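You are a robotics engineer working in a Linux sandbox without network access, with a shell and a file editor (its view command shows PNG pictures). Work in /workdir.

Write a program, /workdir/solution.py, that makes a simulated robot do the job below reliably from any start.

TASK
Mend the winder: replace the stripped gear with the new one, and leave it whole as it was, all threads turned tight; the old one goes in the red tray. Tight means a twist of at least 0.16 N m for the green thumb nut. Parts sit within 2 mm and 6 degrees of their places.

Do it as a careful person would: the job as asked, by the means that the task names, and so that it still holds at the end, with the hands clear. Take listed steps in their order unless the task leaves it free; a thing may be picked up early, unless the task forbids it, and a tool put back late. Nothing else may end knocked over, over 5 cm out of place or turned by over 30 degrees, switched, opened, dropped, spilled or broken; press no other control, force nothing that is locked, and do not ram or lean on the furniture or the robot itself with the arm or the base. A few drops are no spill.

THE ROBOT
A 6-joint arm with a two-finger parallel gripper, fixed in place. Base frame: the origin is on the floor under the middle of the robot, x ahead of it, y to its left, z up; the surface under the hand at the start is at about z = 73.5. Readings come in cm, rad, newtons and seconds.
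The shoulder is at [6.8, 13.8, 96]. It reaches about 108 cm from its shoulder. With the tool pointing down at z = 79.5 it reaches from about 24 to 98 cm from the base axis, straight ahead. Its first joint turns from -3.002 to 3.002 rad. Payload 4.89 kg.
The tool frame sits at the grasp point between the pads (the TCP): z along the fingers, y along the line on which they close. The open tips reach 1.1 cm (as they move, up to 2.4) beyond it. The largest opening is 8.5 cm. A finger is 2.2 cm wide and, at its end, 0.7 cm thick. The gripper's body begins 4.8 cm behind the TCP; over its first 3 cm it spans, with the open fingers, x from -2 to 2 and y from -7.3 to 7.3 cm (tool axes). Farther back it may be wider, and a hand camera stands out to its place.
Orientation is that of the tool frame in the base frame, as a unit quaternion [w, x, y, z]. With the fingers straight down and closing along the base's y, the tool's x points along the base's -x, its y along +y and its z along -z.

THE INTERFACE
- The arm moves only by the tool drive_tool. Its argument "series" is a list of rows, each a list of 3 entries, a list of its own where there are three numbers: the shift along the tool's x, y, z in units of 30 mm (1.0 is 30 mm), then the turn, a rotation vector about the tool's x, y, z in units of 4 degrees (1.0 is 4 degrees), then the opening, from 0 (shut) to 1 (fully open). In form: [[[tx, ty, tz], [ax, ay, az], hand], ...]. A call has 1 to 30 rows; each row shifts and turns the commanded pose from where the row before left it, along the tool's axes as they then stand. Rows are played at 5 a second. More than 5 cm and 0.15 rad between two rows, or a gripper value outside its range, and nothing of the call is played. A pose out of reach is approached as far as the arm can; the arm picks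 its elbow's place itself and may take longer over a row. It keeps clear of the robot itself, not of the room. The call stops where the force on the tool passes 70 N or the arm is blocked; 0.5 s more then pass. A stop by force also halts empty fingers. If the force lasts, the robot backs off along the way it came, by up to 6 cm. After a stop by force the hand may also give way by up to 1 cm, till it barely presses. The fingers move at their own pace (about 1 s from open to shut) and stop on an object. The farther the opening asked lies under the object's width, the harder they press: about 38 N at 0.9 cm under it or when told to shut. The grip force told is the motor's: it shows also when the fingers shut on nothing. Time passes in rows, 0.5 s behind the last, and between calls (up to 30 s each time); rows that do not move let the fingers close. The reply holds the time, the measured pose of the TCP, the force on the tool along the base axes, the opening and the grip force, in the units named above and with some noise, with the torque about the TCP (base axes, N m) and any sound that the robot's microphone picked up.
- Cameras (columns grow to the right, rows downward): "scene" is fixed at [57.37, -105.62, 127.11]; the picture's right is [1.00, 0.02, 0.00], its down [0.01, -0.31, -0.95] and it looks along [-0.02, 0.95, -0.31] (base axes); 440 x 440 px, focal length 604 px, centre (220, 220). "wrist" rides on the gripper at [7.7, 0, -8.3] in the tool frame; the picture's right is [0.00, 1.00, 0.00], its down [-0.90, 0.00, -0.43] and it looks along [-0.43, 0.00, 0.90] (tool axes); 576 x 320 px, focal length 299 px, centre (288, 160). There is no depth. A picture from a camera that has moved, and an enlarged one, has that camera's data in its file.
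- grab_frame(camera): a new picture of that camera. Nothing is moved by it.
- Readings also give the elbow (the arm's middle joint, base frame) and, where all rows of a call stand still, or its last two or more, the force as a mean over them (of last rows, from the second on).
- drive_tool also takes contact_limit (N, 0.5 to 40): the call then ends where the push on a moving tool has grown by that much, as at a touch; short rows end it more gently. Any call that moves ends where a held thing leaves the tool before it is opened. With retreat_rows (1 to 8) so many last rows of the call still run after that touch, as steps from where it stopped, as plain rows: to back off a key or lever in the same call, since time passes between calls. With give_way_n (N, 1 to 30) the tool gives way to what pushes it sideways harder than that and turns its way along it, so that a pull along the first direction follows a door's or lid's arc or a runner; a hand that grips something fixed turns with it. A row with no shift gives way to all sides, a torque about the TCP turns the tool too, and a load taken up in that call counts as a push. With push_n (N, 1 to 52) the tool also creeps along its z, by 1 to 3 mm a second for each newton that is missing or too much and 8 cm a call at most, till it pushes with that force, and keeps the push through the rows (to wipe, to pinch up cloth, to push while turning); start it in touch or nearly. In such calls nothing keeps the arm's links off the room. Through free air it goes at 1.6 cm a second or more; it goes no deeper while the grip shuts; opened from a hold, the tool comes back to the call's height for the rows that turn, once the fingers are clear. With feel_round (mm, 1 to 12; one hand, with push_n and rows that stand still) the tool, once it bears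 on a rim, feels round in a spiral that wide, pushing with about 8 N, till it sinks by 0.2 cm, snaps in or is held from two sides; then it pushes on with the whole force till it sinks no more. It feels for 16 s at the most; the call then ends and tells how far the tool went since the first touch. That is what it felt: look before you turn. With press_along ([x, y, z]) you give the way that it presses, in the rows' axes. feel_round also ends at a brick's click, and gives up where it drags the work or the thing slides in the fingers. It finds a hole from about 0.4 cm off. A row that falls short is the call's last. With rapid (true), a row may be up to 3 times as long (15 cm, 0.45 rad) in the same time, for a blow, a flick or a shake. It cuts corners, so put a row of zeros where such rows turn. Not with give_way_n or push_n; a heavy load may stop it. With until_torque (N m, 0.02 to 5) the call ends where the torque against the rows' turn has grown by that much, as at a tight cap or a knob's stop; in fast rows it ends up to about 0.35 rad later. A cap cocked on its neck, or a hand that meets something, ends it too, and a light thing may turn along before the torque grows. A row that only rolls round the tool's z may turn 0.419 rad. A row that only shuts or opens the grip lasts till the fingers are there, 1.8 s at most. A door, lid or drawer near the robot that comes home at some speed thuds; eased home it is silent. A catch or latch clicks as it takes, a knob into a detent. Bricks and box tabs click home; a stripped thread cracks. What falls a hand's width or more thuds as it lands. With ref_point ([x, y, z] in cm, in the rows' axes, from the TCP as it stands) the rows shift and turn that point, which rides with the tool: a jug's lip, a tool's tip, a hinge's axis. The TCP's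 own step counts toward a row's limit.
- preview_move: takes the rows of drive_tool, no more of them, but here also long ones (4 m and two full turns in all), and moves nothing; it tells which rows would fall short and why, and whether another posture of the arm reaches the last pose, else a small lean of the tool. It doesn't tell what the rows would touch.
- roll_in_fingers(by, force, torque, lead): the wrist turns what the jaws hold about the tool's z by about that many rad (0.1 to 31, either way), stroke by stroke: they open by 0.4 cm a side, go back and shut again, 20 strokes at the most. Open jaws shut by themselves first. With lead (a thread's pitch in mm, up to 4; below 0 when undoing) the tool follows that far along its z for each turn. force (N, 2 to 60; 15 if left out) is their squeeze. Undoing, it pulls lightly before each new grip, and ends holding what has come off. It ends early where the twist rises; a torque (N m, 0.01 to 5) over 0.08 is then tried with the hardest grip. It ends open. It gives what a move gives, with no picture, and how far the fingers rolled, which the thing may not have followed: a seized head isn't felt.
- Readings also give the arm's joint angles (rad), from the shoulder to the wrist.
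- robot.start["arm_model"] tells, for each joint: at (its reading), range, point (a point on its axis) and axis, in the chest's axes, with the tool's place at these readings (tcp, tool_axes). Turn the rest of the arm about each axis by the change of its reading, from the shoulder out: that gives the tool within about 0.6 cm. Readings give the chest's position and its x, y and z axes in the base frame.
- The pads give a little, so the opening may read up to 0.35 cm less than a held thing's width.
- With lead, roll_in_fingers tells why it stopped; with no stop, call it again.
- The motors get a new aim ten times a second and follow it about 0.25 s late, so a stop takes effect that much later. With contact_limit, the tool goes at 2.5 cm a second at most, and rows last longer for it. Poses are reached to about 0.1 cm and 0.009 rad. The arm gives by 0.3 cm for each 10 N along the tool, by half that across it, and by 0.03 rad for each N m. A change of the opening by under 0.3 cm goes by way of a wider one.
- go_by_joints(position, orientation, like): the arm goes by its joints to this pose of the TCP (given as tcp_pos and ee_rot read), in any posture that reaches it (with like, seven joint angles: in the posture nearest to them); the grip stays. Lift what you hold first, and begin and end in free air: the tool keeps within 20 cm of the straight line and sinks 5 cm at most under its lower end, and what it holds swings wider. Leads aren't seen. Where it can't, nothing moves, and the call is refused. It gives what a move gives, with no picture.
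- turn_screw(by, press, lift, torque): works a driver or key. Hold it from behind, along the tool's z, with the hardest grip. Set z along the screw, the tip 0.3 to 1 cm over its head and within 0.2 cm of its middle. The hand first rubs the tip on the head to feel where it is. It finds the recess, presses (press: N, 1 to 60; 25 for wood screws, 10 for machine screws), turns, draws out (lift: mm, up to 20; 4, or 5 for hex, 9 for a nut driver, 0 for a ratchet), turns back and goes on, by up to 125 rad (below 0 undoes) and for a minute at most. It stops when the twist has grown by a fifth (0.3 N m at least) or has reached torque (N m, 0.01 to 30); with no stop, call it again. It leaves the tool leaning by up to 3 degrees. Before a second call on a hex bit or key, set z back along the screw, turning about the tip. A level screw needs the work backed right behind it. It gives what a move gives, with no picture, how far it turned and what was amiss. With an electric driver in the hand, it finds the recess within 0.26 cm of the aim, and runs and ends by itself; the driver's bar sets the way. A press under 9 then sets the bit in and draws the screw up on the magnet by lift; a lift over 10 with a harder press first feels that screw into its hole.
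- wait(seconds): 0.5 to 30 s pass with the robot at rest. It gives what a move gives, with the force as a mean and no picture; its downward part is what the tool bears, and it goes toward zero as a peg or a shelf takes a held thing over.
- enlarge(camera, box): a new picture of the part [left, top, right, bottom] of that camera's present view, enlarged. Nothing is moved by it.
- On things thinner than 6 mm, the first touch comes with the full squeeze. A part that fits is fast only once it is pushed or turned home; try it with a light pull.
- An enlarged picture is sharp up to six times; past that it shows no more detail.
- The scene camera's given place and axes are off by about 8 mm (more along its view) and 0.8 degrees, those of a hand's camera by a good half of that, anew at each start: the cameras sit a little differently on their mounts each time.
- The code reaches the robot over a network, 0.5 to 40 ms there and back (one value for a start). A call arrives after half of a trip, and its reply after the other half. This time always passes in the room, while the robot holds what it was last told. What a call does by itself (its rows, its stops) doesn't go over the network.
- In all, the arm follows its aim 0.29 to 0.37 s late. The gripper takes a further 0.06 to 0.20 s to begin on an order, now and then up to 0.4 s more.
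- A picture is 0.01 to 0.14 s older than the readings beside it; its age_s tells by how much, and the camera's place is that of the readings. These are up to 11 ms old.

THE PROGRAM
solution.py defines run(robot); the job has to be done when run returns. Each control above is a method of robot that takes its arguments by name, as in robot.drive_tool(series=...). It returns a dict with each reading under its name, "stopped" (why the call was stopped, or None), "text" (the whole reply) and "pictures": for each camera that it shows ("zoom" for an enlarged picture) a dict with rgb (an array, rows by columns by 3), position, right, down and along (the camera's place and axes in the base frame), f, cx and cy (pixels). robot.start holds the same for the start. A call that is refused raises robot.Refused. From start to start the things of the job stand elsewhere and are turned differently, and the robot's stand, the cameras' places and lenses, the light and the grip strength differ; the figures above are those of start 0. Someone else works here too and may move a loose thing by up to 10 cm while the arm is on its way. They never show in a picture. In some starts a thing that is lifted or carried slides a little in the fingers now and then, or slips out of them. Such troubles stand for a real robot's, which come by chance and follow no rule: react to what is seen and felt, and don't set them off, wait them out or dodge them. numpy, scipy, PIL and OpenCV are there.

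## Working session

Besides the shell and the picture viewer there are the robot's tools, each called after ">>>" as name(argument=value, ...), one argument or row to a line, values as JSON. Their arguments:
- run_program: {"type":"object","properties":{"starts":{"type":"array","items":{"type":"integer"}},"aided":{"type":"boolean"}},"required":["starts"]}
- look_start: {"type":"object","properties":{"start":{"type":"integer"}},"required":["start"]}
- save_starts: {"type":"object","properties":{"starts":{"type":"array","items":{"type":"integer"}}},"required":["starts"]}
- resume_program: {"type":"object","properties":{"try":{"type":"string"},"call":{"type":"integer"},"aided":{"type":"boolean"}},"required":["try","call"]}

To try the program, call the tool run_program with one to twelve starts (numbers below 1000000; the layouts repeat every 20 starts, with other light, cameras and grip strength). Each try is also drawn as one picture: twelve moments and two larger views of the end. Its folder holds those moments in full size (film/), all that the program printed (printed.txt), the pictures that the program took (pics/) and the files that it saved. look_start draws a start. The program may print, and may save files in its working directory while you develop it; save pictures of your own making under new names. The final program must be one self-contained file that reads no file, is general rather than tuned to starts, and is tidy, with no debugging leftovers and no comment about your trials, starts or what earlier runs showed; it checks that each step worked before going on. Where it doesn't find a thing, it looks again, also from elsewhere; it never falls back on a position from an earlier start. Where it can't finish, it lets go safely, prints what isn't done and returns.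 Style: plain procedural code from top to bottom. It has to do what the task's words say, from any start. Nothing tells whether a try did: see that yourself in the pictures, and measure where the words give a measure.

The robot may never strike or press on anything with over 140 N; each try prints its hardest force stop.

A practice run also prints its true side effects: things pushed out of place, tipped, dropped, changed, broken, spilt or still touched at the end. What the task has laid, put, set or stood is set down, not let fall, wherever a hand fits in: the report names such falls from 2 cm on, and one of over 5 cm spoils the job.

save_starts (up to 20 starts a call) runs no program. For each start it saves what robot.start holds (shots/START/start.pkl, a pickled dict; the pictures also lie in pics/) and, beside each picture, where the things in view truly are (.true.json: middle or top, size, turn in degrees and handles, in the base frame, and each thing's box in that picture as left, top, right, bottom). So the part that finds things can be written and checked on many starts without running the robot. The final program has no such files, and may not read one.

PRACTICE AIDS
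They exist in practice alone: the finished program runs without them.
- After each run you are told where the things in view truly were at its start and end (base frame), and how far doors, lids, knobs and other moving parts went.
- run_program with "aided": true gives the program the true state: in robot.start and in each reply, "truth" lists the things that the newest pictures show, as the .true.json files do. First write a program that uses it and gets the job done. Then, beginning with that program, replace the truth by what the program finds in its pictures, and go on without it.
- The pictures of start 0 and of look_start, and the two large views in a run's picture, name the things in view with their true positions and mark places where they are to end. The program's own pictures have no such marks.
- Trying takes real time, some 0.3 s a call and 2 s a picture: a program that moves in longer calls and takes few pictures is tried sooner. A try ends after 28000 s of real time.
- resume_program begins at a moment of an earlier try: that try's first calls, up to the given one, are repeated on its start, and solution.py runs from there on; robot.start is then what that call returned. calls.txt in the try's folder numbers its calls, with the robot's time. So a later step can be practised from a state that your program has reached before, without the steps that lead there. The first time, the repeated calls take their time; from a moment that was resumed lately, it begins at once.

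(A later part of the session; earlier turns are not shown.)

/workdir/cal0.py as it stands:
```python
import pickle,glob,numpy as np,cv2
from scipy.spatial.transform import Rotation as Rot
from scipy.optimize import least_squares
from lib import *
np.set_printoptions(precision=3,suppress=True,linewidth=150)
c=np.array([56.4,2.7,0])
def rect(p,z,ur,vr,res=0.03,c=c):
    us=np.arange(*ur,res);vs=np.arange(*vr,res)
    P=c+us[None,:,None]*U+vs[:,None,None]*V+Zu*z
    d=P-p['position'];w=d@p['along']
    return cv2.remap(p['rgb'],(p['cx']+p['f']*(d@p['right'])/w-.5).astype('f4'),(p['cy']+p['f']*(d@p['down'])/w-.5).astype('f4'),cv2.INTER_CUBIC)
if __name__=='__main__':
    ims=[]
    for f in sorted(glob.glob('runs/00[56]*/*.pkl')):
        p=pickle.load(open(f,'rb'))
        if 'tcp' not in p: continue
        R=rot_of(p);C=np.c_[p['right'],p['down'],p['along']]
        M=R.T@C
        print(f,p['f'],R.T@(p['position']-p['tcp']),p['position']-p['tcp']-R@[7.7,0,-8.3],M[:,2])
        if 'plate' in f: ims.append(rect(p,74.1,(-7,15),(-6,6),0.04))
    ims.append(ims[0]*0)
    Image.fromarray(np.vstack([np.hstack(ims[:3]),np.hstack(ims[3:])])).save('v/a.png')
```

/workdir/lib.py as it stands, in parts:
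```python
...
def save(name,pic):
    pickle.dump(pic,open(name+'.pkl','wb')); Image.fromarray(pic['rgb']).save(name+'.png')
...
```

View /workdir/v/a.png

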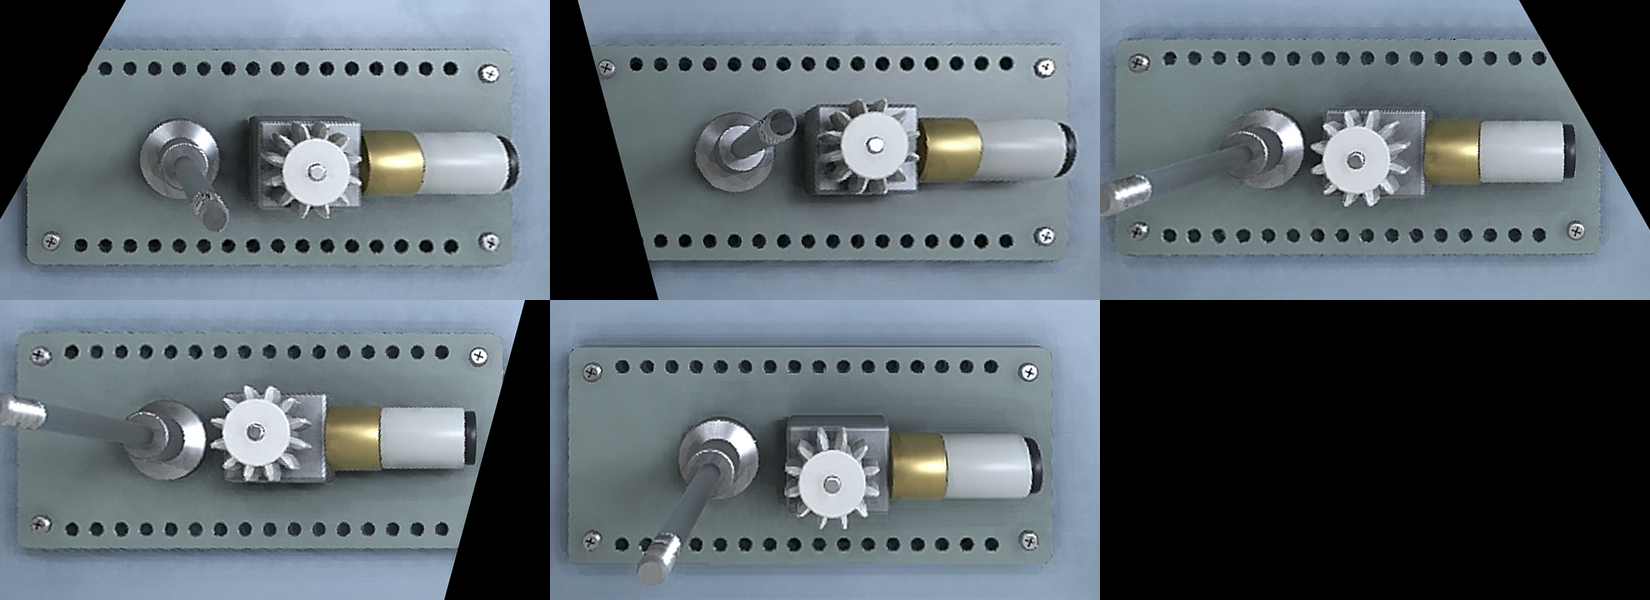

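```bash
cd /workdir; cat > cal1.py <<'EOF'
from cal0 import *
s,k=0.43,np.sqrt(1-0.43**2)
M0=np.array([[0,-k,-s],[1,0,0],[0,-s,k]]); T0=np.array([7.7,0,-8.24])
def load(f):
    p=pickle.load(open(f,'rb'))
    C=np.c_[p['right'],p['down'],p['along']]; C=Rot.from_matrix(C).as_matrix()
    p['R']=C@M0.T; p['p']=p['position']-p['R']@T0
    return p
def withmount(p,m):
    q=dict(p); C=p['R']@Rot.from_rotvec(m[3:6]).as_matrix()@M0
    q['position']=p['p']+p['R']@(T0+m[:3]); q['right'],q['down'],q['along']=C.T
    return q
def proj(p,P,fs=1,k1=0):
    d=P-p['position'];w=d@p['along'];x=d@p['right']/w;y=d@p['down']/w
    g=fs*(1+k1*(x*x+y*y))
    return np.stack([p['cx']+p['f']*x*g,p['cy']+p['f']*y*g],-1)
def holes(p,z=74.1):
    res=0.025
    im=rect(p,z,(-7,15),(-6,6),res).astype('f4').mean(2)
    valid=cv2.erode((im>0).astype('u1'),np.ones((41,41)))
    r=np.hypot(*np.mgrid[-18:19,-18:19])*res
    t=np.clip((r-0.27)/0.05,-1,1).astype('f4')
    sc=np.pad(cv2.matchTemplate(im,t,cv2.TM_CCOEFF_NORMED),18)*valid
    pk=np.argwhere((sc==cv2.dilate(sc,np.ones((15,15))))&(sc>0.8))
    out=[]
    for i,j in pk:
        dj=(sc[i,j-1]-sc[i,j+1])/2/(sc[i,j-1]-2*sc[i,j]+sc[i,j+1]);di=(sc[i-1,j]-sc[i+1,j])/2/(sc[i-1,j]-2*sc[i,j]+sc[i+1,j])
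        out.append([-7+(j+dj)*res,-6+(i+di)*res])
    return np.array(out)
if __name__=='__main__':
    pics=[load(f) for f in sorted(glob.glob('runs/006*/p*.pkl')+glob.glob('runs/006*/gear_[ab].pkl')+glob.glob('runs/005*/crank_[ab].pkl')) if '_s' not in f.split('/')[-1]]
    m=np.zeros(6); g=np.array([0,0,74.1,0,1.0,3.6,1,0])
    for it in range(3):
        obs=[]
        for n,p in enumerate(pics):
            q=withmount(p,m);h=holes(q,g[2])
            h=h[(abs(abs(h[:,1])-3.6)<0.7)&(h[:,0]>-4.5)&(h[:,0]<11.5)]
            if it==0 and n<4: continue
            ph=np.angle(np.exp(2j*np.pi*h[:,0]).mean())/2/np.pi
            for u,v in h:
                obs.append((n,round(u-ph),np.sign(v),proj(q,c+u*U+v*V+g[2]*Zu)))
        def res(x,free):
            gg=g.copy();gg[free]=x[6:]
            Rz=Rot.from_euler('z',gg[3]).as_matrix()
            qs=[withmount(p,x[:6]) for p in pics]
            return np.concatenate([proj(qs[n],c+Rz@((i*gg[4]+gg[0])*U+(sg*gg[5]+gg[1])*V)+gg[2]*Zu,gg[6],gg[7])-uv for n,i,sg,uv in obs])
        for free in ([0,1,3,4,5],[0,1,2,3,4,5,6,7],[0,1,3,4,5]):
            r=least_squares(res,np.r_[m,g[free]],args=(free,),loss='soft_l1',f_scale=0.3)
            print(len(obs),'rms',r.fun.std().round(3),np.median(abs(r.fun)).round(3),r.x[:3],np.degrees(r.x[3:6]),r.x[6:].round(4).tolist())
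        m=r.x[:6];g[free]=r.x[6:]
        e=r.fun.reshape(-1,2);N=np.array([o[0] for o in obs])
    for n in range(len(pics)): print(n,(N==n).sum(),e[N==n].mean(0),e[N==n].std(0))
    print(sorted(set(o[1] for o in obs)))
    np.save('m0.npy',m)
EOF
python3 cal1.py
```

```text
Traceback (most recent call last):
  File "/workdir/cal1.py", line 37, in <module>
    h=h[(abs(abs(h[:,1])-3.6)<0.7)&(h[:,0]>-4.5)&(h[:,0]<11.5)]
                 ~^^^^^
IndexError: too many indices for array: array is 1-dimensional, but 2 were indexed
```

```bash
cd /workdir; sed -i 's/return np.array(out)/return np.array(out).reshape(-1,2)/; s/sc>0.8)/sc>0.72)/; s/if it==0 and n<4: continue/if it==0 and n<4 or len(h)<3: continue/' cal1.py; python3 cal1.py 2>&1 | grep -v -i warn
```

```text
  for n in range(len(pics)): print(n,(N==n).sum(),e[N==n].mean(0),e[N==n].std(0))
  ret = um.true_divide(
  ret = _var(a, axis=axis, dtype=dtype, out=out, ddof=ddof,
  arrmean = um.true_divide(arrmean, div, out=arrmean,
  ret = um.true_divide(
78 rms 0.29 0.222 [ 0.163 -0.283 -0.446] [-0.141  0.528  0.139] [-0.0077, -0.0679, -0.0029, 1.0007, 3.5965]
78 rms 0.286 0.198 [-0.086 -0.256  1.562] [-0.118  0.586  0.298] [-0.0039, -0.0591, 72.5816, -0.0054, 0.9996, 3.5939, 0.9793, -0.0099]
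78 rms 0.29 0.222 [ 0.163 -0.283 -0.446] [-0.141  0.528  0.139] [-0.0077, -0.0679, -0.0029, 1.0007, 3.5965]
89 rms 1.434 0.227 [ 0.349 -0.426 -0.304] [-0.454  0.029  0.069] [0.0023, -0.0688, -0.0023, 0.9977, 3.5847]
89 rms 1.441 0.212 [ 0.49  -0.438  0.155] [-0.467  0.164  0.043] [0.0044, -0.0714, 73.2087, -0.0021, 0.9973, 3.5834, 1.0181, 0.0156]
89 rms 1.434 0.227 [ 0.349 -0.426 -0.304] [-0.454  0.029  0.069] [0.0023, -0.0688, -0.0023, 0.9977, 3.5847]
92 rms 0.299 0.214 [ 0.289 -0.381 -0.306] [-0.398  0.168  0.245] [0.0044, -0.0583, -0.0051, 0.9974, 3.5826]
92 rms 0.286 0.217 [ 0.326 -0.328  2.096] [-0.276  0.311  0.25 ] [0.0112, -0.0624, 71.4851, -0.0052, 0.9954, 3.5782, 1.0097, 0.0082]
92 rms 0.299 0.214 [ 0.289 -0.381 -0.306] [-0.398  0.168  0.245] [0.0044, -0.0583, -0.0051, 0.9974, 3.5826]
0 0 [nan nan] [nan nan]
1 0 [nan nan] [nan nan]
2 0 [nan nan] [nan nan]
3 9 [-0.064 -0.11 ] [0.201 0.223]
4 8 [-0.129  0.118] [0.155 0.182]
5 0 [nan nan] [nan nan]
6 26 [0.289 0.428] [0.134 0.128]
7 24 [-0.108 -0.388] [0.116 0.172]
8 20 [-0.03  -0.055] [0.2   0.161]
9 5 [-0.249  0.02 ] [0.226 0.114]
10 0 [nan nan] [nan nan]
[-4, -3, -2, -1, 0, 1, 2, 3, 4, 5, 6, 7, 8, 9, 10, 11]
```

```bash
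cd /workdir; cat > cal2.py <<'EOF'
from cal1 import *
from scipy.ndimage import map_coordinates, gaussian_filter
def edges(p,P,T,reach):
    uv=proj(p,P); t=proj(p,P+0.01*T)-uv; t/=np.linalg.norm(t,axis=1)[:,None]; n=t[:,::-1]*[1,-1]
    s=np.arange(-reach,reach+.01,0.25)
    X=uv[:,None]+s[None,:,None]*n[:,None]-0.5
    im=cv2.GaussianBlur(p['rgb'].astype('f4'),(0,0),0.7)
    v=cv2.remap(im,X[...,0].astype('f4'),X[...,1].astype('f4'),cv2.INTER_CUBIC)
    g=np.gradient(v.mean(2),axis=1)
    g=abs(g);k=g.argmax(1);ok=(k>0)&(k<len(s)-1)&(g.max(1)>2)&(uv[:,0]>5)&(uv[:,0]<570)&(uv[:,1]>5)&(uv[:,1]<315)
    return ok,uv+s[k][:,None]*n,n
if __name__=='__main__':
    pics=[load(f) for f in sorted(glob.glob('runs/006*/p*.pkl')) if '_s' not in f.split('/')[-1]]
    m=np.load('m0.npy'); g=np.array([0,-0.06,74.1,0,1.0,3.6,1,0,0.25])
    a=np.arange(12)*np.pi/6
    I,SG,A=[x.ravel() for x in np.meshgrid(np.arange(-4,12),[-1,1],a)]
    def pts(gg):
        Rz=Rot.from_euler('z',gg[3]).as_matrix()
        return c+((I*gg[4]+gg[0]+gg[8]*np.cos(A))[:,None]*U+(SG*gg[5]+gg[1]+gg[8]*np.sin(A))[:,None]*V)@Rz.T+gg[2]*Zu
    T=-np.sin(A)[:,None]*U+np.cos(A)[:,None]*V
    for it in range(4):
        obs=[edges(withmount(p,m),pts(g),T,3 if it<2 else 2) for p in pics]
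        def res(x,free):
            gg=g.copy();gg[free]=x[6:];P=pts(gg)
            return np.concatenate([((proj(withmount(p,x[:6]),P,gg[6],gg[7])-uv)*n).sum(1)[ok] for p,(ok,uv,n) in zip(pics,obs)])
        for free in ([0,1,3,4,5,6,7,8],[0,1,3,4,5,8],[0,1,3,8]):
            r=least_squares(res,np.r_[m,g[free]],args=(free,),loss='soft_l1',f_scale=0.3,x_scale='jac')
            print(len(r.fun),'rms',r.fun.std().round(3),np.median(abs(r.fun)).round(3),r.x[:3],np.degrees(r.x[3:6]),r.x[6:].round(4).tolist())
        m=r.x[:6];g[free]=r.x[6:]
    P=pts(g)
    for p,(ok,uv,n) in zip(pics,obs):
        e=((proj(withmount(p,m),P)-uv)*n).sum(1)[ok]
        print(ok.sum(),np.linalg.lstsq(n[ok],e,rcond=None)[0],e.std())
    np.save('m1.npy',m); np.save('g1.npy',g)
EOF
python3 cal2.py
```

```text
2358 rms 0.378 0.236 [ 0.05  -0.205 -0.2  ] [0.052 0.506 0.12 ] [-0.0204, -0.0674, -0.002, 1.0013, 3.6032, 0.9881, -0.0061, 0.2697]
2358 rms 0.38 0.24 [ 0.18 -0.2  -0.46] [0.064 0.488 0.114] [-0.0188, -0.0688, -0.0018, 1.0008, 3.6019, 0.2693]
2358 rms 0.381 0.239 [ 0.186 -0.205 -0.443] [0.057 0.466 0.106] [-0.0161, -0.0692, -0.0017, 0.2691]
2377 rms 0.365 0.233 [ 0.107 -0.211 -0.323] [0.034 0.503 0.137] [-0.0193, -0.0654, -0.0025, 1.001, 3.6037, 0.9933, -0.0032, 0.2721]
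2377 rms 0.366 0.232 [ 0.182 -0.205 -0.465] [0.047 0.488 0.135] [-0.0182, -0.0663, -0.0024, 1.0006, 3.6028, 0.2718]
2377 rms 0.367 0.241 [ 0.189 -0.207 -0.448] [0.047 0.464 0.13 ] [-0.0163, -0.0667, -0.0023, 0.2715]
2386 rms 0.358 0.243 [ 0.075 -0.209 -0.289] [0.036 0.536 0.142] [-0.0206, -0.0646, -0.0027, 1.0013, 3.6045, 0.9916, -0.0055, 0.2725]
2386 rms 0.36 0.246 [ 0.165 -0.202 -0.478] [0.053 0.532 0.141] [-0.0195, -0.0656, -0.0025, 1.0009, 3.6036, 0.2721]
2386 rms 0.361 0.249 [ 0.173 -0.205 -0.455] [0.049 0.502 0.132] [-0.0167, -0.0662, -0.0024, 0.2718]
2386 rms 0.361 0.245 [ 0.089 -0.214 -0.3  ] [0.026 0.519 0.14 ] [-0.0199, -0.0646, -0.0027, 1.0011, 3.604, 0.9923, -0.0051, 0.2723]
2386 rms 0.362 0.246 [ 0.172 -0.206 -0.472] [0.043 0.515 0.14 ] [-0.019, -0.0655, -0.0026, 1.0008, 3.6032, 0.272]
2386 rms 0.364 0.25 [ 0.179 -0.208 -0.453] [0.041 0.487 0.133] [-0.0166, -0.0659, -0.0025, 0.2717]
372 [-0.141 -0.02 ] 0.2694928737442819
372 [0.093 0.007] 0.2598603170370678
383 [0.36  0.521] 0.5140068422704795
384 [-0.105 -0.324] 0.3539630360333107
378 [ 0.06  -0.157] 0.3379641674966244
237 [-0.025  0.026] 0.4098233784368101
260 [-0.178  0.033] 0.3068131891994598
```

```bash
cd /workdir; cat > cal3.py <<'EOF'
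from cal1 import *
m=np.load('m1.npy');g=np.load('g1.npy');c1=c+g[0]*U+g[1]*V
def grid(f,z,ur,vr,res,cc=c1,step=0.5):
    p=withmount(load(f),m); im=rect(p,z,ur,vr,res,cc)
    im=np.clip(im.astype('f4')*1.4,0,255).astype('u1')
    for u in np.arange(np.ceil(ur[0]/step)*step,ur[1],step):
        for v in np.arange(np.ceil(vr[0]/step)*step,vr[1],step):
            cv2.circle(im,(round((u-ur[0])/res),round((v-vr[0])/res)),2 if u%1==0 and v%1==0 else 1,(255,0,0) if u or v else (255,255,0),-1)
    cv2.putText(im,f.split('/')[-1]+' %g'%z,(3,12),0,0.45,(255,255,0),1)
    return im
A='runs/005_start0/';B='runs/006_start0/'
if __name__=='__main__':
    r1=np.hstack([grid(A+'crank_b.pkl',82.7,(-6.5,5.5),(-2.5,2.5),0.01),grid(A+'drum_a.pkl',81.9,(-2.5,2.5),(-2.5,2.5),0.01)])
    r2=np.hstack([grid(B+'gear_a.pkl',77.3,(-3.5,6.5),(-3.5,3.5),0.01),grid(B+'gear_b.pkl',78.5,(-3.5,3.5),(-3.5,3.5),0.01)])
    Image.fromarray(np.vstack([r1,r2])).save('v/a.png')
EOF
python3 cal3.py
```

```text
(no output)
```

View /workdir/v/a.png

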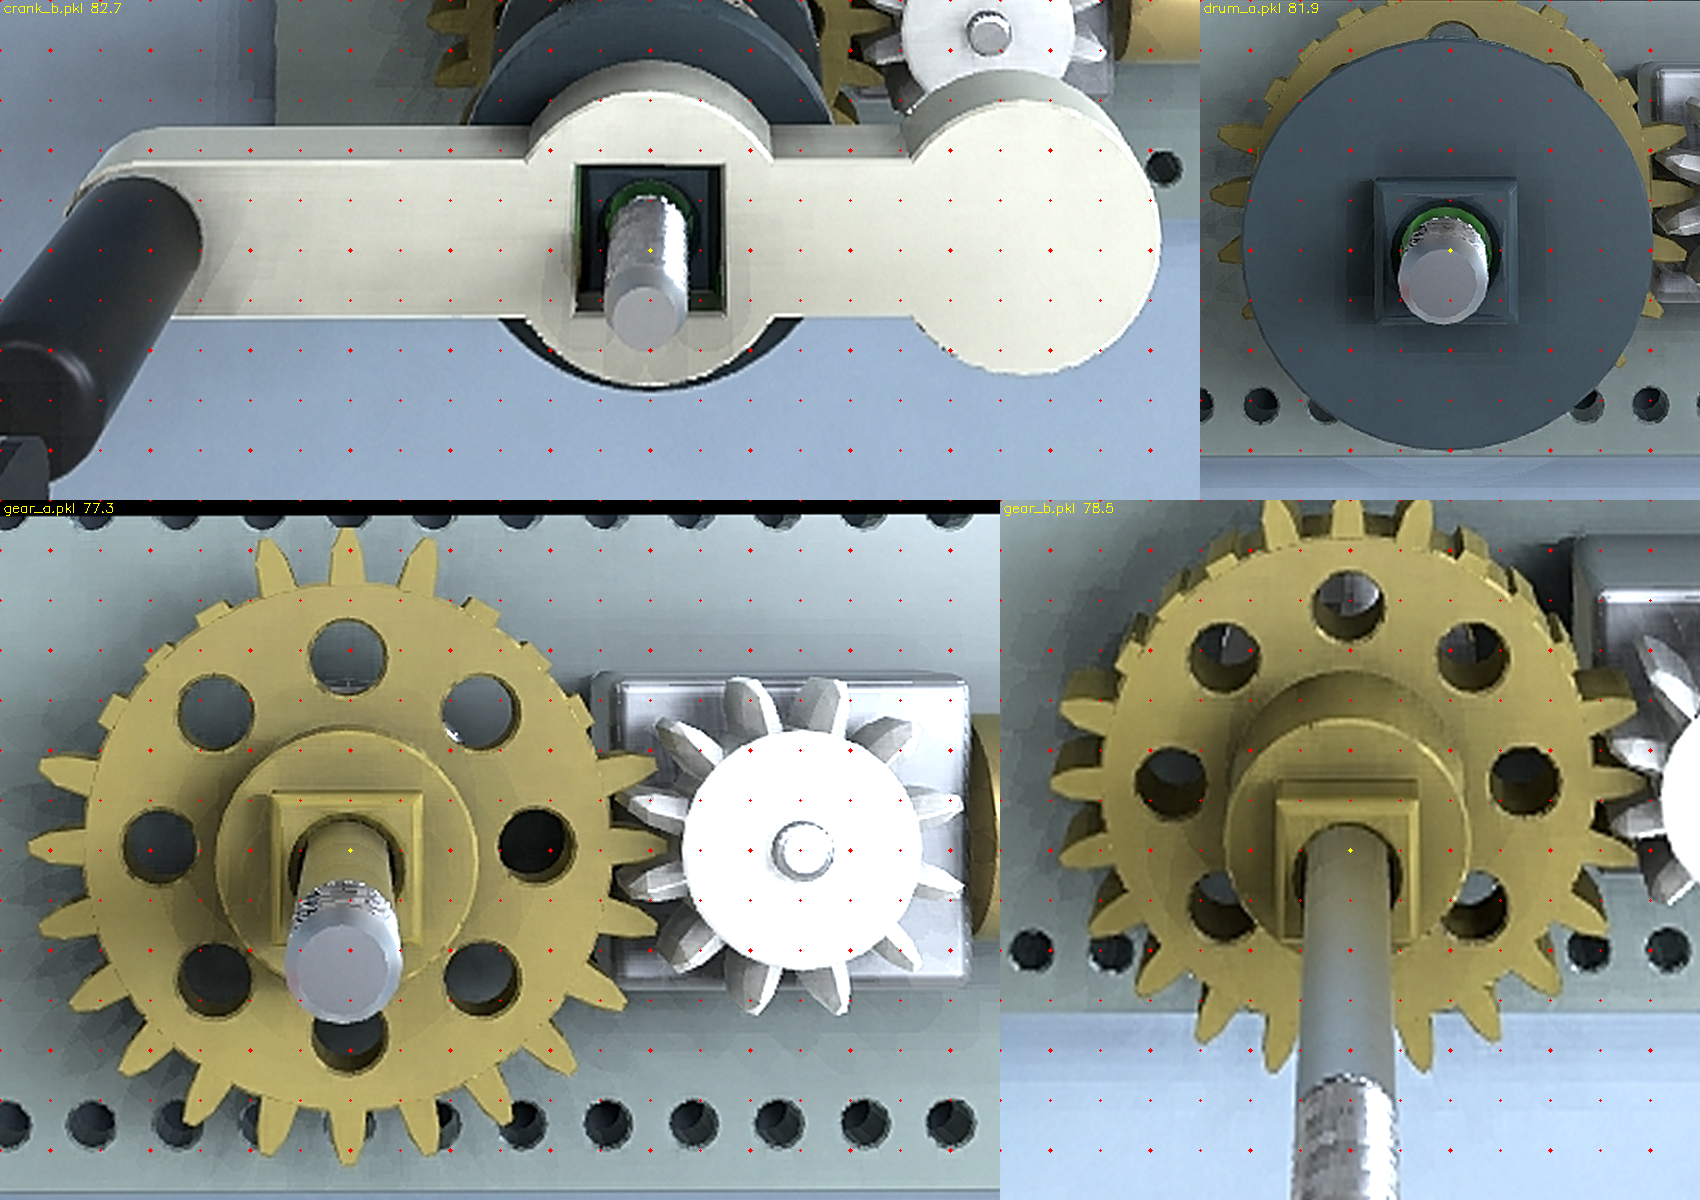

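```bash
cd /workdir; mkdir -p src; cat > src/10_geom.py <<'EOF'
# ---------------------------------------------------------------- geometry (cm, rad)

def turn_z(angle):
    return Rotation.from_euler("z", angle).as_matrix()


def turn(vector):
    return Rotation.from_rotvec(vector).as_matrix()


def turn_between(R0, R1):
    """The rotation vector, in R0's own axes, that leads from R0 to R1."""
    return Rotation.from_matrix(R0.T @ R1).as_rotvec()


def wrap(angle, period=2 * np.pi):
    return (angle + period / 2) % period - period / 2


def heading(angle):
    return np.array([np.cos(angle), np.sin(angle), 0.0])


def yaw_of(R):
    return np.arctan2(R[1, 0], R[0, 0])


def tilt_of(R):
    return np.arccos(np.clip(R[2, 2], -1, 1))


def at_height(point, z):
    return np.array([point[0], point[1], z])


def tool_down(yaw):
    """Fingers down, with the hand camera looking along the heading yaw."""
    return turn_z(yaw) @ np.diag([-1.0, 1.0, -1.0])


def tool_yaw(R):
    return np.arctan2(-R[0, 1], R[1, 1])


def compose(a, b):
    return a[0] + a[1] @ b[0], a[1] @ b[1]


def inverse(a):
    return -a[1].T @ a[0], a[1].T


def tip_reach(opening):
    """How far the fingertips stand beyond the TCP; they swing on 5.75 cm links."""
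    return np.sqrt(5.75 ** 2 - (opening / 2 - 0.55) ** 2) - 3.3


EOF
cat > src/20_shapes.py <<'EOF'
# ---------------------------------------------------------------- shapes of the things
# A shape has its origin in the middle of its foot. Its edges are rows of point and direction;
# its solids, rows of x, y, half length, half width (0: round), bottom and top, hide edges.

def ring(radius, z, x=0.0, y=0.0, step=0.15):
    a = np.linspace(0, 2 * np.pi, max(10, int(2 * np.pi * radius / step)), endpoint=False)
    return np.c_[x + radius * np.cos(a), y + radius * np.sin(a), z + 0 * a, -np.sin(a), np.cos(a), 0 * a]


def line(a, b, step=0.15):
    a, b = np.array(a, float), np.array(b, float)
    n = max(1, int(np.linalg.norm(b - a) / step))
    points = a + np.outer((np.arange(n) + 0.5) / n, b - a)
    return np.c_[points, np.tile((b - a) / np.linalg.norm(b - a), (n, 1))]


def frame(half_x, half_y, z, x=0.0, corner=0.1, step=0.15):
    sides = []
    for s in (-1, 1):
        sides.append(line((x - half_x + corner, s * half_y, z), (x + half_x - corner, s * half_y, z), step))
        sides.append(line((x + s * half_x, corner - half_y, z), (x + s * half_x, half_y - corner, z), step))
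    return np.vstack(sides)


def repeated(edges, count):
    turns = [turn_z(2 * np.pi * k / count) for k in range(count)]
    return np.vstack([np.c_[edges[:, :3] @ R.T, edges[:, 3:] @ R.T] for R in turns])


def gear_edges(d):
    tooth = np.vstack([line((2.72, -d[0], d[3]), (3.15, -d[1], d[3]), 0.2), line((2.72, d[0], d[3]), (3.15, d[1], d[3]), 0.2),
                       line((d[2], -0.05, d[3]), (d[2], 0.05, d[3]))])
    return np.vstack([repeated(tooth, 24), repeated(ring(d[4], d[3], d[5]), 8), ring(d[6], d[7]),
                      frame(d[8], d[8], d[9], step=0.1), ring(d[10], 2.6)])


def drum_edges(d):
    return np.vstack([ring(d[0], d[1]), ring(d[0], d[2]), ring(d[0], d[3]), ring(d[0], 0.03),
                      frame(d[4], d[4], d[5], step=0.06), frame(d[4], d[4], 3.4, step=0.06), ring(d[6], 4.0, step=0.1)])


def crank_edges(d):
    parts = []
    for z in (d[0], 0.0):
        boss, weight = ring(d[1], z), ring(d[2], z, d[3])
        parts += [boss[abs(boss[:, 1]) > 0.9], weight[(abs(weight[:, 1]) > 0.9) | (weight[:, 0] > 4)]]
        for s in (-1, 1):
            parts += [line((-5.0, s * d[4], z), (-1.4, s * d[4], z)), line((1.4, s * d[4], z), (2.55, s * d[4], z))]
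    return np.vstack(parts + [frame(d[5], d[5], d[0], step=0.08)])


def nut_edges(d):
    return np.vstack([ring(d[0], 1.5, step=0.06), ring(d[1], 1.5, step=0.06), ring(d[2], 1.45, step=0.12)])


def plate_edges(d):
    holes = [ring(0.272, d[0], x, y) for x in range(-4, 12) for y in (-3.6, 3.6)]
    return np.vstack(holes + [frame(d[1], d[2], d[0], d[3], 0.5, 0.25)])


EOF
cat > src/30_match.py <<'EOF'
# ---------------------------------------------------------------- matching shapes to pictures

def camera_of(picture, mount=None):
    """Place and axes (right, down, along) of the hand camera when it took the picture."""
    mount = now.mount if mount is None else mount
    return compose(picture["tool"], (CAMERA_PLACE + mount[:3], turn(mount[3:]) @ CAMERA_AXES))


def project(picture, points, mount=None):
    place, axes = camera_of(picture, mount)
    seen = (points - place) @ axes
    return picture["centre"] + picture["f"] * seen[..., :2] / np.maximum(seen[..., 2:], 0.1)


def point_at(picture, pixel, z):
    """The point at height z that this pixel shows."""
    place, axes = camera_of(picture)
    ray = axes @ np.append((np.asarray(pixel) - picture["centre"]) / picture["f"], 1.0)
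    return place + ray * (z - place[2]) / min(ray[2], -1e-3)


def pixels_per_cm(picture, point):
    return picture["f"] / np.linalg.norm(camera_of(picture)[0] - point)


def sample(image, pixels):
    grid = (pixels - 0.5).astype(np.float32)
    return cv2.remap(image, grid[..., 0], grid[..., 1], cv2.INTER_LINEAR)


def inside(points, solids):
    hit = np.zeros(points.shape[:-1], bool)
    for x, y, half_x, half_y, bottom, top in solids:
        dx, dy, z = points[..., 0] - x, points[..., 1] - y, points[..., 2]
        within = (abs(dx) < half_x) & (abs(dy) < half_y) if half_y else dx * dx + dy * dy < half_x ** 2
        hit |= within & (z > bottom) & (z < top)
    return hit


def finger_solids(opening):
    tip, half = tip_reach(opening), opening / 2
    return [row for s in (-1, 1) for row in (
        (0, s * (half + 0.33), 1.2, 0.42, tip - 4.0, tip + 0.05),
        (0, s * (half + 1.0), 0.9, 0.55, tip - 4.0, tip - 0.4),
        (0, s * (half + 3.0), 1.9, 2.9, -6.0, tip - 2.9))]


def in_sight(picture, points):
    """Which points lie in the picture and not behind the fingers."""
    pixels = project(picture, points)
    seen = ((pixels > 3) & (pixels < np.array(picture["rgb"].shape[1::-1]) - 3)).all(-1)
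    place, axes = inverse(picture["tool"])
    eye = CAMERA_PLACE + now.mount[:3]
    rays = place + points @ axes.T - eye
    length = np.linalg.norm(rays, axis=-1, keepdims=True)
    steps = np.minimum(np.arange(6.5, 14.5, 0.2), length - 0.1) / length
    return seen & ~inside(eye + steps[..., None] * rays[..., None, :], finger_solids(picture["opening"])).any(-1)


def visible_edges(picture, shape, pose):
    edges = shape["edges"]
    rays = pose[1].T @ (camera_of(picture)[0] - pose[0]) - edges[:, :3]
    rays /= np.linalg.norm(rays, axis=1, keepdims=True)
    steps = np.geomspace(0.15, 12, 22)[:, None]
    edges = edges[~inside(edges[:, None, :3] + steps * rays[:, None], shape["solids"]).any(1)]
    return edges[in_sight(picture, pose[0] + edges[:, :3] @ pose[1].T)]


def drawn(picture, edges, pose):
    """Pixels of the edge points, and the unit normals of the edges there."""
    points = pose[0] + edges[:, :3] @ pose[1].T
    pixels = project(picture, points)
    along = project(picture, points + 0.01 * edges[:, 3:] @ pose[1].T) - pixels
    return pixels, along[:, ::-1] * [1, -1] / np.linalg.norm(along, axis=1, keepdims=True)


def edge_field(picture):
    """Per pixel, the direction of the colour edge as a doubled angle, fading where it is faint."""
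    smooth = picture["smooth"]
    gx, gy = cv2.Sobel(smooth, -1, 1, 0, scale=0.125), cv2.Sobel(smooth, -1, 0, 1, scale=0.125)
    xx, yy, xy = (gx * gx).sum(2), (gy * gy).sum(2), (gx * gy).sum(2)
    return np.dstack([xx - yy, 2 * xy]) / (xx + yy + FAINT_EDGE ** 2)[..., None]


def doubled(normals):
    return np.c_[normals[:, 0] ** 2 - normals[:, 1] ** 2, 2 * normals[:, 0] * normals[:, 1]]


def agreement(picture, shape, pose):
    """From 0 to 1: how well the picture shows the shape's edges at this pose."""
    edges = visible_edges(picture, shape, pose)
    if len(edges) < 25:
        return 0.0
    pixels, normals = drawn(picture, edges, pose)
    return float((sample(picture["field"], pixels[None])[0] * doubled(normals)).sum(1).mean())


def search(picture, shape, poses, reach, grain, keep=4):
    """Slides the shape over the picture, up to reach cm from each pose; gives the best poses."""
    middle = poses[0][0] + poses[0][1][:, 2] * shape["height"] / 2
    scale = pixels_per_cm(picture, middle)
    field = cv2.GaussianBlur(picture["field"], (0, 0), max(0.6 * grain * scale, 0.5))
    span = np.arange(-round(reach / grain), round(reach / grain) + 1) * grain * scale
    shifts = np.stack(np.meshgrid(span, span), -1).reshape(-1, 2)
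    found = []
    for pose in poses:
        edges = visible_edges(picture, shape, pose)
        if len(edges) < 25:
            continue
        pixels, normals = drawn(picture, edges, pose)
        scores = sample(field, shifts[:, None] + pixels).reshape(len(shifts), -1) @ doubled(normals).ravel()
        moved = point_at(picture, project(picture, middle) + shifts[scores.argmax()], middle[2]) - middle
        found.append((scores.max() / (len(edges) + 25), (pose[0] + moved, pose[1])))
    found.sort(key=lambda entry: -entry[0])
    return [pose for _, pose in found[:keep]]


def edge_pairs(picture, shape, pose, reach):
    """For the shape's visible edge points, the picture's edges within reach cm across them."""
    edges = visible_edges(picture, shape, pose)
    if not len(edges):
        return np.zeros((0, 3)), np.zeros((0, 2)), np.zeros((0, 2))
    pixels, normals = drawn(picture, edges, pose)
    limit = max(reach * pixels_per_cm(picture, pose[0]), 1.6)
    across = np.arange(-limit - 0.5, limit + 0.51, 0.5)
    colours = sample(picture["smooth"], pixels[:, None] + across[:, None] * normals[:, None])
    slope = np.linalg.norm(colours[:, 2:] - colours[:, :-2], axis=2)
    peak = (slope[:, 1:-1] >= slope[:, 2:]) & (slope[:, 1:-1] > slope[:, :-2]) & (slope[:, 1:-1] > FAINT_EDGE / 2)
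    merit = peak * np.sqrt(slope[:, 1:-1]) * np.exp(-(across[2:-2] / limit) ** 2)
    rows = np.flatnonzero(peak.any(1))
    k = merit[rows].argmax(1)
    before, top, after = slope[rows, k], slope[rows, k + 1], slope[rows, k + 2]
    offset = across[k + 2] + 0.25 * (before - after) / (before - 2 * top + after)
    return edges[rows, :3], pixels[rows] + offset[:, None] * normals[rows], normals[rows]


def misfit(picture, pairs, pose, mount=None):
    points, pixels, normals = pairs
    return ((project(picture, pose[0] + points @ pose[1].T, mount) - pixels) * normals).sum(1)


def nudged(pose, change):
    return pose[0] + change[:3], turn(change[3:6]) @ pose[1]


def refine(picture, shape, pose, freedom, reaches=(0.16, 0.1, 0.06, 0.05)):
    """Draws the pose onto the picture's edges; freedom says how far it may shift and turn."""
    freedom, change = np.asarray(freedom), np.zeros(6)
    for reach in reaches:
        pairs = edge_pairs(picture, shape, nudged(pose, change * freedom), reach)
        change = least_squares(lambda x: np.r_[misfit(picture, pairs, nudged(pose, x * freedom)), x],
                               change, loss="soft_l1", f_scale=0.7, max_nfev=15).x
    return nudged(pose, change * freedom)


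EOF
cat > dev.py <<'EOF'
import pickle,glob,json,numpy as np,cv2,time
from types import SimpleNamespace
from scipy.spatial.transform import Rotation
from scipy.optimize import least_squares
from PIL import Image
np.set_printoptions(precision=3,suppress=True,linewidth=160)
CAMERA_PLACE=np.array([7.7,0,-8.24]); CAMERA_AXES=np.array([[0,-0.90283,-0.43],[1,0,0],[0,-0.43,0.90283]])
FAINT_EDGE=3.0
now=SimpleNamespace(mount=np.load('m1.npy'))
for f in ('10_geom','20_shapes','30_match'): exec(open(f'src/{f}.py').read())
def load(f,opening=8.5):
    p=pickle.load(open(f,'rb'))
    R=Rotation.from_matrix(np.c_[p['right'],p['down'],p['along']]@CAMERA_AXES.T).as_matrix()
    q=dict(rgb=p['rgb'],f=p['f'],centre=np.array([p['cx'],p['cy']]),tool=(p['position']-R@CAMERA_PLACE,R),opening=opening,name=f)
    q['smooth']=cv2.GaussianBlur(p['rgb'].astype('f4'),(0,0),0.9); q['field']=edge_field(q)
    return q
def overlay(p,items,k=1.5):
    im=cv2.resize(np.clip(p['rgb']*1.2,0,255).astype('u1'),None,fx=k,fy=k,interpolation=cv2.INTER_CUBIC)
    for sh,pose in items:
        e=visible_edges(p,sh,pose)
        if len(e):
            for u,v in drawn(p,e,pose)[0]: cv2.circle(im,(int((u*k-.5)*16),int((v*k-.5)*16)),12,(255,0,0),-1,cv2.LINE_AA,4)
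    return im
def sheet(ims,cols,out):
    ims=list(ims)+[ims[0]*0]*(-len(ims)%cols)
    Image.fromarray(np.vstack([np.hstack(ims[i:i+cols]) for i in range(0,len(ims),cols)])).save(out)
EOF
cat > dims.py <<'EOF'
from dev import *
A='runs/005_start0/';B='runs/006_start0/'
c=np.array([56.342,2.665,0]);R=turn_z(np.radians(-45.1))
post=[(0,0,0.45,0,-5,7.5)]
def fit(fn,d,solids,obs,fixed=()):
    d=np.array(d,float);free=[i for i in range(len(d)) if i not in fixed]
    pics=[load(f,o) for f,o,_,_ in obs]; poses=[p for _,_,p,_ in obs]; fr=[np.array(f) for _,_,_,f in obs]
    for it,reach in enumerate((0.15,0.12,0.08,0.06,0.05,0.05)):
        sh=dict(edges=fn(d),solids=solids,height=2)
        if it==0: poses=[search(p,sh,[q],0.4,0.05)[0] for p,q in zip(pics,poses)]
        prs=[edge_pairs(p,sh,q,reach) for p,q in zip(pics,poses)]
        E=sh['edges'][:,:3]
        idx=[np.linalg.norm(pr[0][:,None]-E,axis=2).argmin(1) for pr in prs]
        J=[]
        for i in free:
            dd=d.copy();dd[i]+=1e-7;J.append((fn(dd)[:,:3]-E)/1e-7)
        J=np.array(J)
        def res(x):
            E2=E+np.tensordot(x[:len(free)],J,1);X=x[len(free):].reshape(-1,6)
            return np.concatenate([misfit(p,(E2[i],pr[1],pr[2]),nudged(q,xx*f)) for p,pr,i,q,xx,f in zip(pics,prs,idx,poses,X,fr)]+[X.ravel(),x[:len(free)]*3])
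        r=least_squares(res,np.zeros(len(free)+6*len(pics)),loss='soft_l1',f_scale=0.5)
        d[free]+=r.x[:len(free)];poses=[nudged(q,xx*f) for q,xx,f in zip(poses,r.x[len(free):].reshape(-1,6),fr)]
    sh=dict(edges=fn(d),solids=solids,height=2)
    print(fn.__name__,d,np.median(abs(r.fun)))
    for p,q in zip(pics,poses): print('   ',p['name'],q[0],np.degrees(yaw_of(q[1])).round(2),np.degrees(tilt_of(q[1])).round(2),round(agreement(p,sh,q),2))
    return [overlay(p,[(sh,q)],1.1) for p,q in zip(pics,poses)]
F=[.1,.1,.1,1e-4,1e-4,.02];G=[.1,.1,1e-3,1e-4,1e-4,.02]
at=lambda z,p=c:(at_height(p,z),R)
ims=fit(plate_edges,[.6,9.8,4.4,3.5],[(8,0,5,1.6,0,4)],[(B+f'plate_{y}.pkl',8.5,at(73.5),G) for y in (-15,45,105)]+[(B+'post_a.pkl',8.5,at(73.5),G)])[1:2]
ims+=fit(gear_edges,[.18,.085,3.19,.8,.375,1.88,1.22,2.0,.7,2.5,.52],[(0,0,1.17,0,0,1.95),(0,0,.65,.65,0,2.5)]+post,[(B+'gear_a.pkl',8.5,at(76.5),G),(B+'gear_b.pkl',8.5,at(76.5),G),(B+'gear_held.pkl',2.46,at(76.5),G)])
ims+=fit(drum_edges,[2.08,3.37,2.85,0.7,.7,3.9,.52],[(0,0,2.03,0,2.8,3.33),(0,0,1.55,0,0,3),(0,0,2.03,0,0,.65),(0,0,.65,.65,0,3.9)],[(A+'drum_a.pkl',8.5,at(78.5),G),(A+'drum_b.pkl',8.5,at(78.5),G),(B+'drum_held.pkl',4.2,at(78.5),G),(B+'drum_c.pkl',8.5,at(73.5,[45.8,8.9]),G)])
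ims+=fit(crank_edges,[.6,1.5,1.4,3.8,.8,.76],[(0,0,1.45,0,0,.55),(3.8,0,1.35,0,0,.55),(-1,0,4.5,.75,0,.55),(-5.2,0,.75,0,0,3.4)],[(A+'crank_a.pkl',8.5,at(81.9),G),(A+'crank_b.pkl',8.5,at(81.9),G),(A+'crank_held.pkl',3.0,at(81.9),G)])
ims+=fit(nut_edges,[.58,.43,1.25],[(0,0,1.15,0,0,1.4)],[(A+'nut_a.pkl',8.5,at(73.5,[51.3,-7.6]),G)])
sheet(ims,3,'v/a.png')
EOF
python3 dims.py
```

```text
plate_edges [0.597 9.83  4.367 3.645] 0.16818469469356923
    runs/006_start0/plate_-15.pkl [56.345  2.674 73.5  ] -45.11 0.0 0.89
    runs/006_start0/plate_45.pkl [56.352  2.665 73.501] -45.12 0.0 0.88
    runs/006_start0/plate_105.pkl [56.371  2.64  73.5  ] -45.14 0.0 0.85
    runs/006_start0/post_a.pkl [56.339  2.664 73.5  ] -45.11 0.0 0.97Traceback (most recent call last):
  File "/workdir/dims.py", line 30, in <module>
    ims+=fit(gear_edges,[.18,.085,3.19,.8,.375,1.88,1.22,2.0,.7,2.5,.52],[(0,0,1.17,0,0,1.95),(0,0,.65,.65,0,2.5)]+post,[(B+'gear_a.pkl',8.5,at(76.5),G),(B+'gear_b.pkl',8.5,at(76.5),G),(B+'gear_held.pkl',2.46,at(76.5),G)])
         ~~~^^^^^^^^^^^^^^^^^^^^^^^^^^^^^^^^^^^^^^^^^^^^^^^^^^^^^^^^^^^^^^^^^^^^^^^^^^^^^^^^^^^^^^^^^^^^^^^^^^^^^^^^^^^^^^^^^^^^^^^^^^^^^^^^^^^^^^^^^^^^^^^^^^^^^^^^^^^^^^^^^^^^^^^^^^^^^^^^^^^^^^^^^^^^^^^^^^^^^^^^^^^^^^^^^^
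  File "/workdir/dims.py", line 16, in fit
    dd=d.copy();dd[i]+=1e-7;J.append((fn(dd)[:,:3]-E)/1e-7)
                                      ~~~~~~~~~~~~^~
ValueError: operands could not be broadcast together with shapes (360,3) (356,3) 
```

View /workdir/v/a.png

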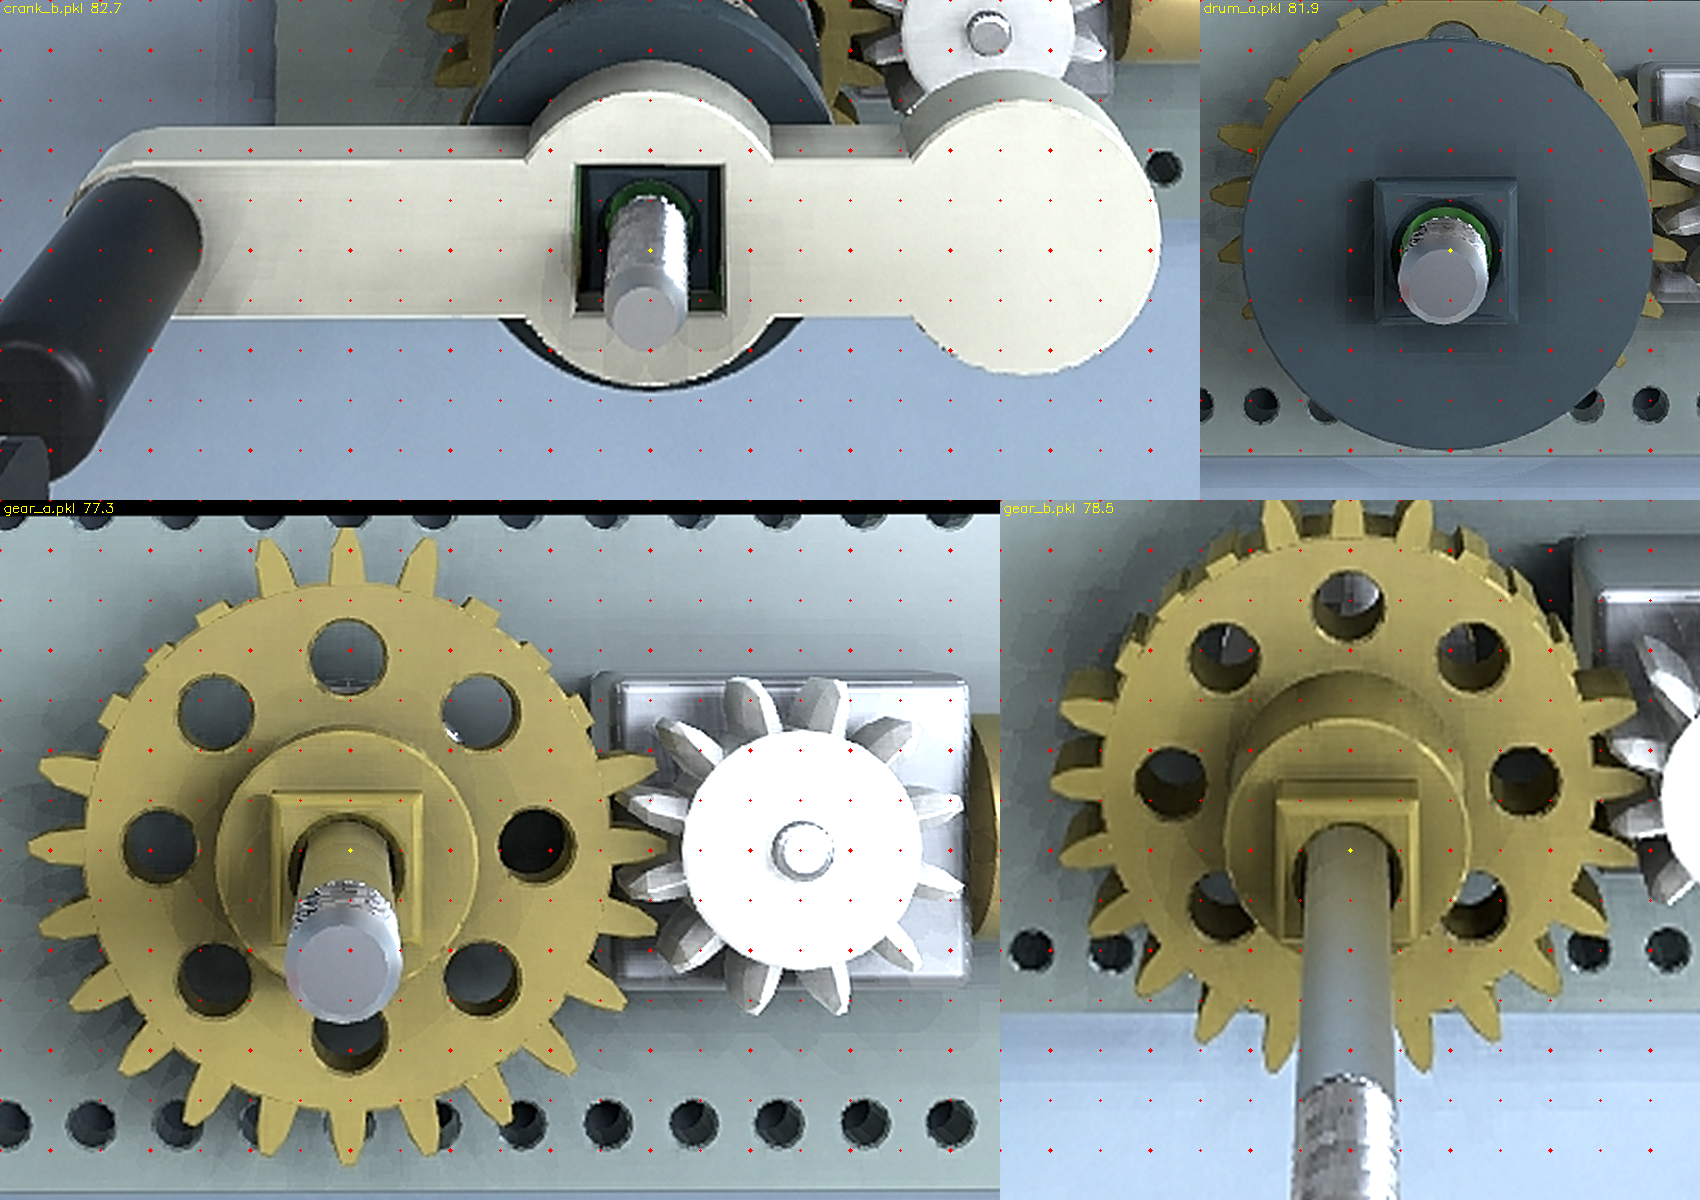

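```bash
cd /workdir; sed -i 's/d=np.array(d,float);free/d=np.array(d,float)+1.3e-4;free/' dims.py; python3 dims.py
```

```text
plate_edges [0.597 9.831 4.367 3.646] 0.16518540375970853
    runs/006_start0/plate_-15.pkl [56.345  2.674 73.5  ] -45.11 0.0 0.89
    runs/006_start0/plate_45.pkl [56.351  2.665 73.501] -45.12 0.0 0.88
    runs/006_start0/plate_105.pkl [56.371  2.64  73.5  ] -45.14 0.0 0.85
    runs/006_start0/post_a.pkl [56.339  2.664 73.5  ] -45.11 0.0 0.97
gear_edges [0.184 0.094 3.187 0.8   0.382 1.889 1.234 1.979 0.679 2.518 0.529] 0.22082859177881736
    runs/006_start0/gear_a.pkl [56.296  2.653 76.5  ] -45.19 0.0 0.82
    runs/006_start0/gear_b.pkl [56.268  2.626 76.5  ] -45.12 0.0 0.77
    runs/006_start0/gear_held.pkl [56.427  2.601 76.5  ] -45.06 0.0 0.71
drum_edges [2.086 3.256 2.862 0.73  0.698 3.834 0.54 ] 0.33550915425240607
    runs/005_start0/drum_a.pkl [56.287  2.662 78.5  ] -45.34 0.0 0.72
    runs/005_start0/drum_b.pkl [56.289  2.622 78.5  ] -45.28 0.0 0.67
    runs/006_start0/drum_held.pkl [56.397  2.632 78.499] -45.49 0.01 0.56
    runs/006_start0/drum_c.pkl [45.656  8.897 73.501] -44.9 0.01 0.79
crank_edges [0.711 1.481 1.377 3.766 0.793 0.758] 0.2609381351294906
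    runs/005_start0/crank_a.pkl [56.306  2.654 81.9  ] -45.12 0.0 0.94
    runs/005_start0/crank_b.pkl [56.287  2.62  81.9  ] -45.15 0.0 0.91
    runs/005_start0/crank_held.pkl [56.333  2.586 81.9  ] -45.22 0.0 0.8
nut_edges [0.566 0.42  1.272] 0.3601923746607042
    runs/005_start0/nut_a.pkl [51.196 -7.66  73.5  ] -45.1 0.0 0.79
```

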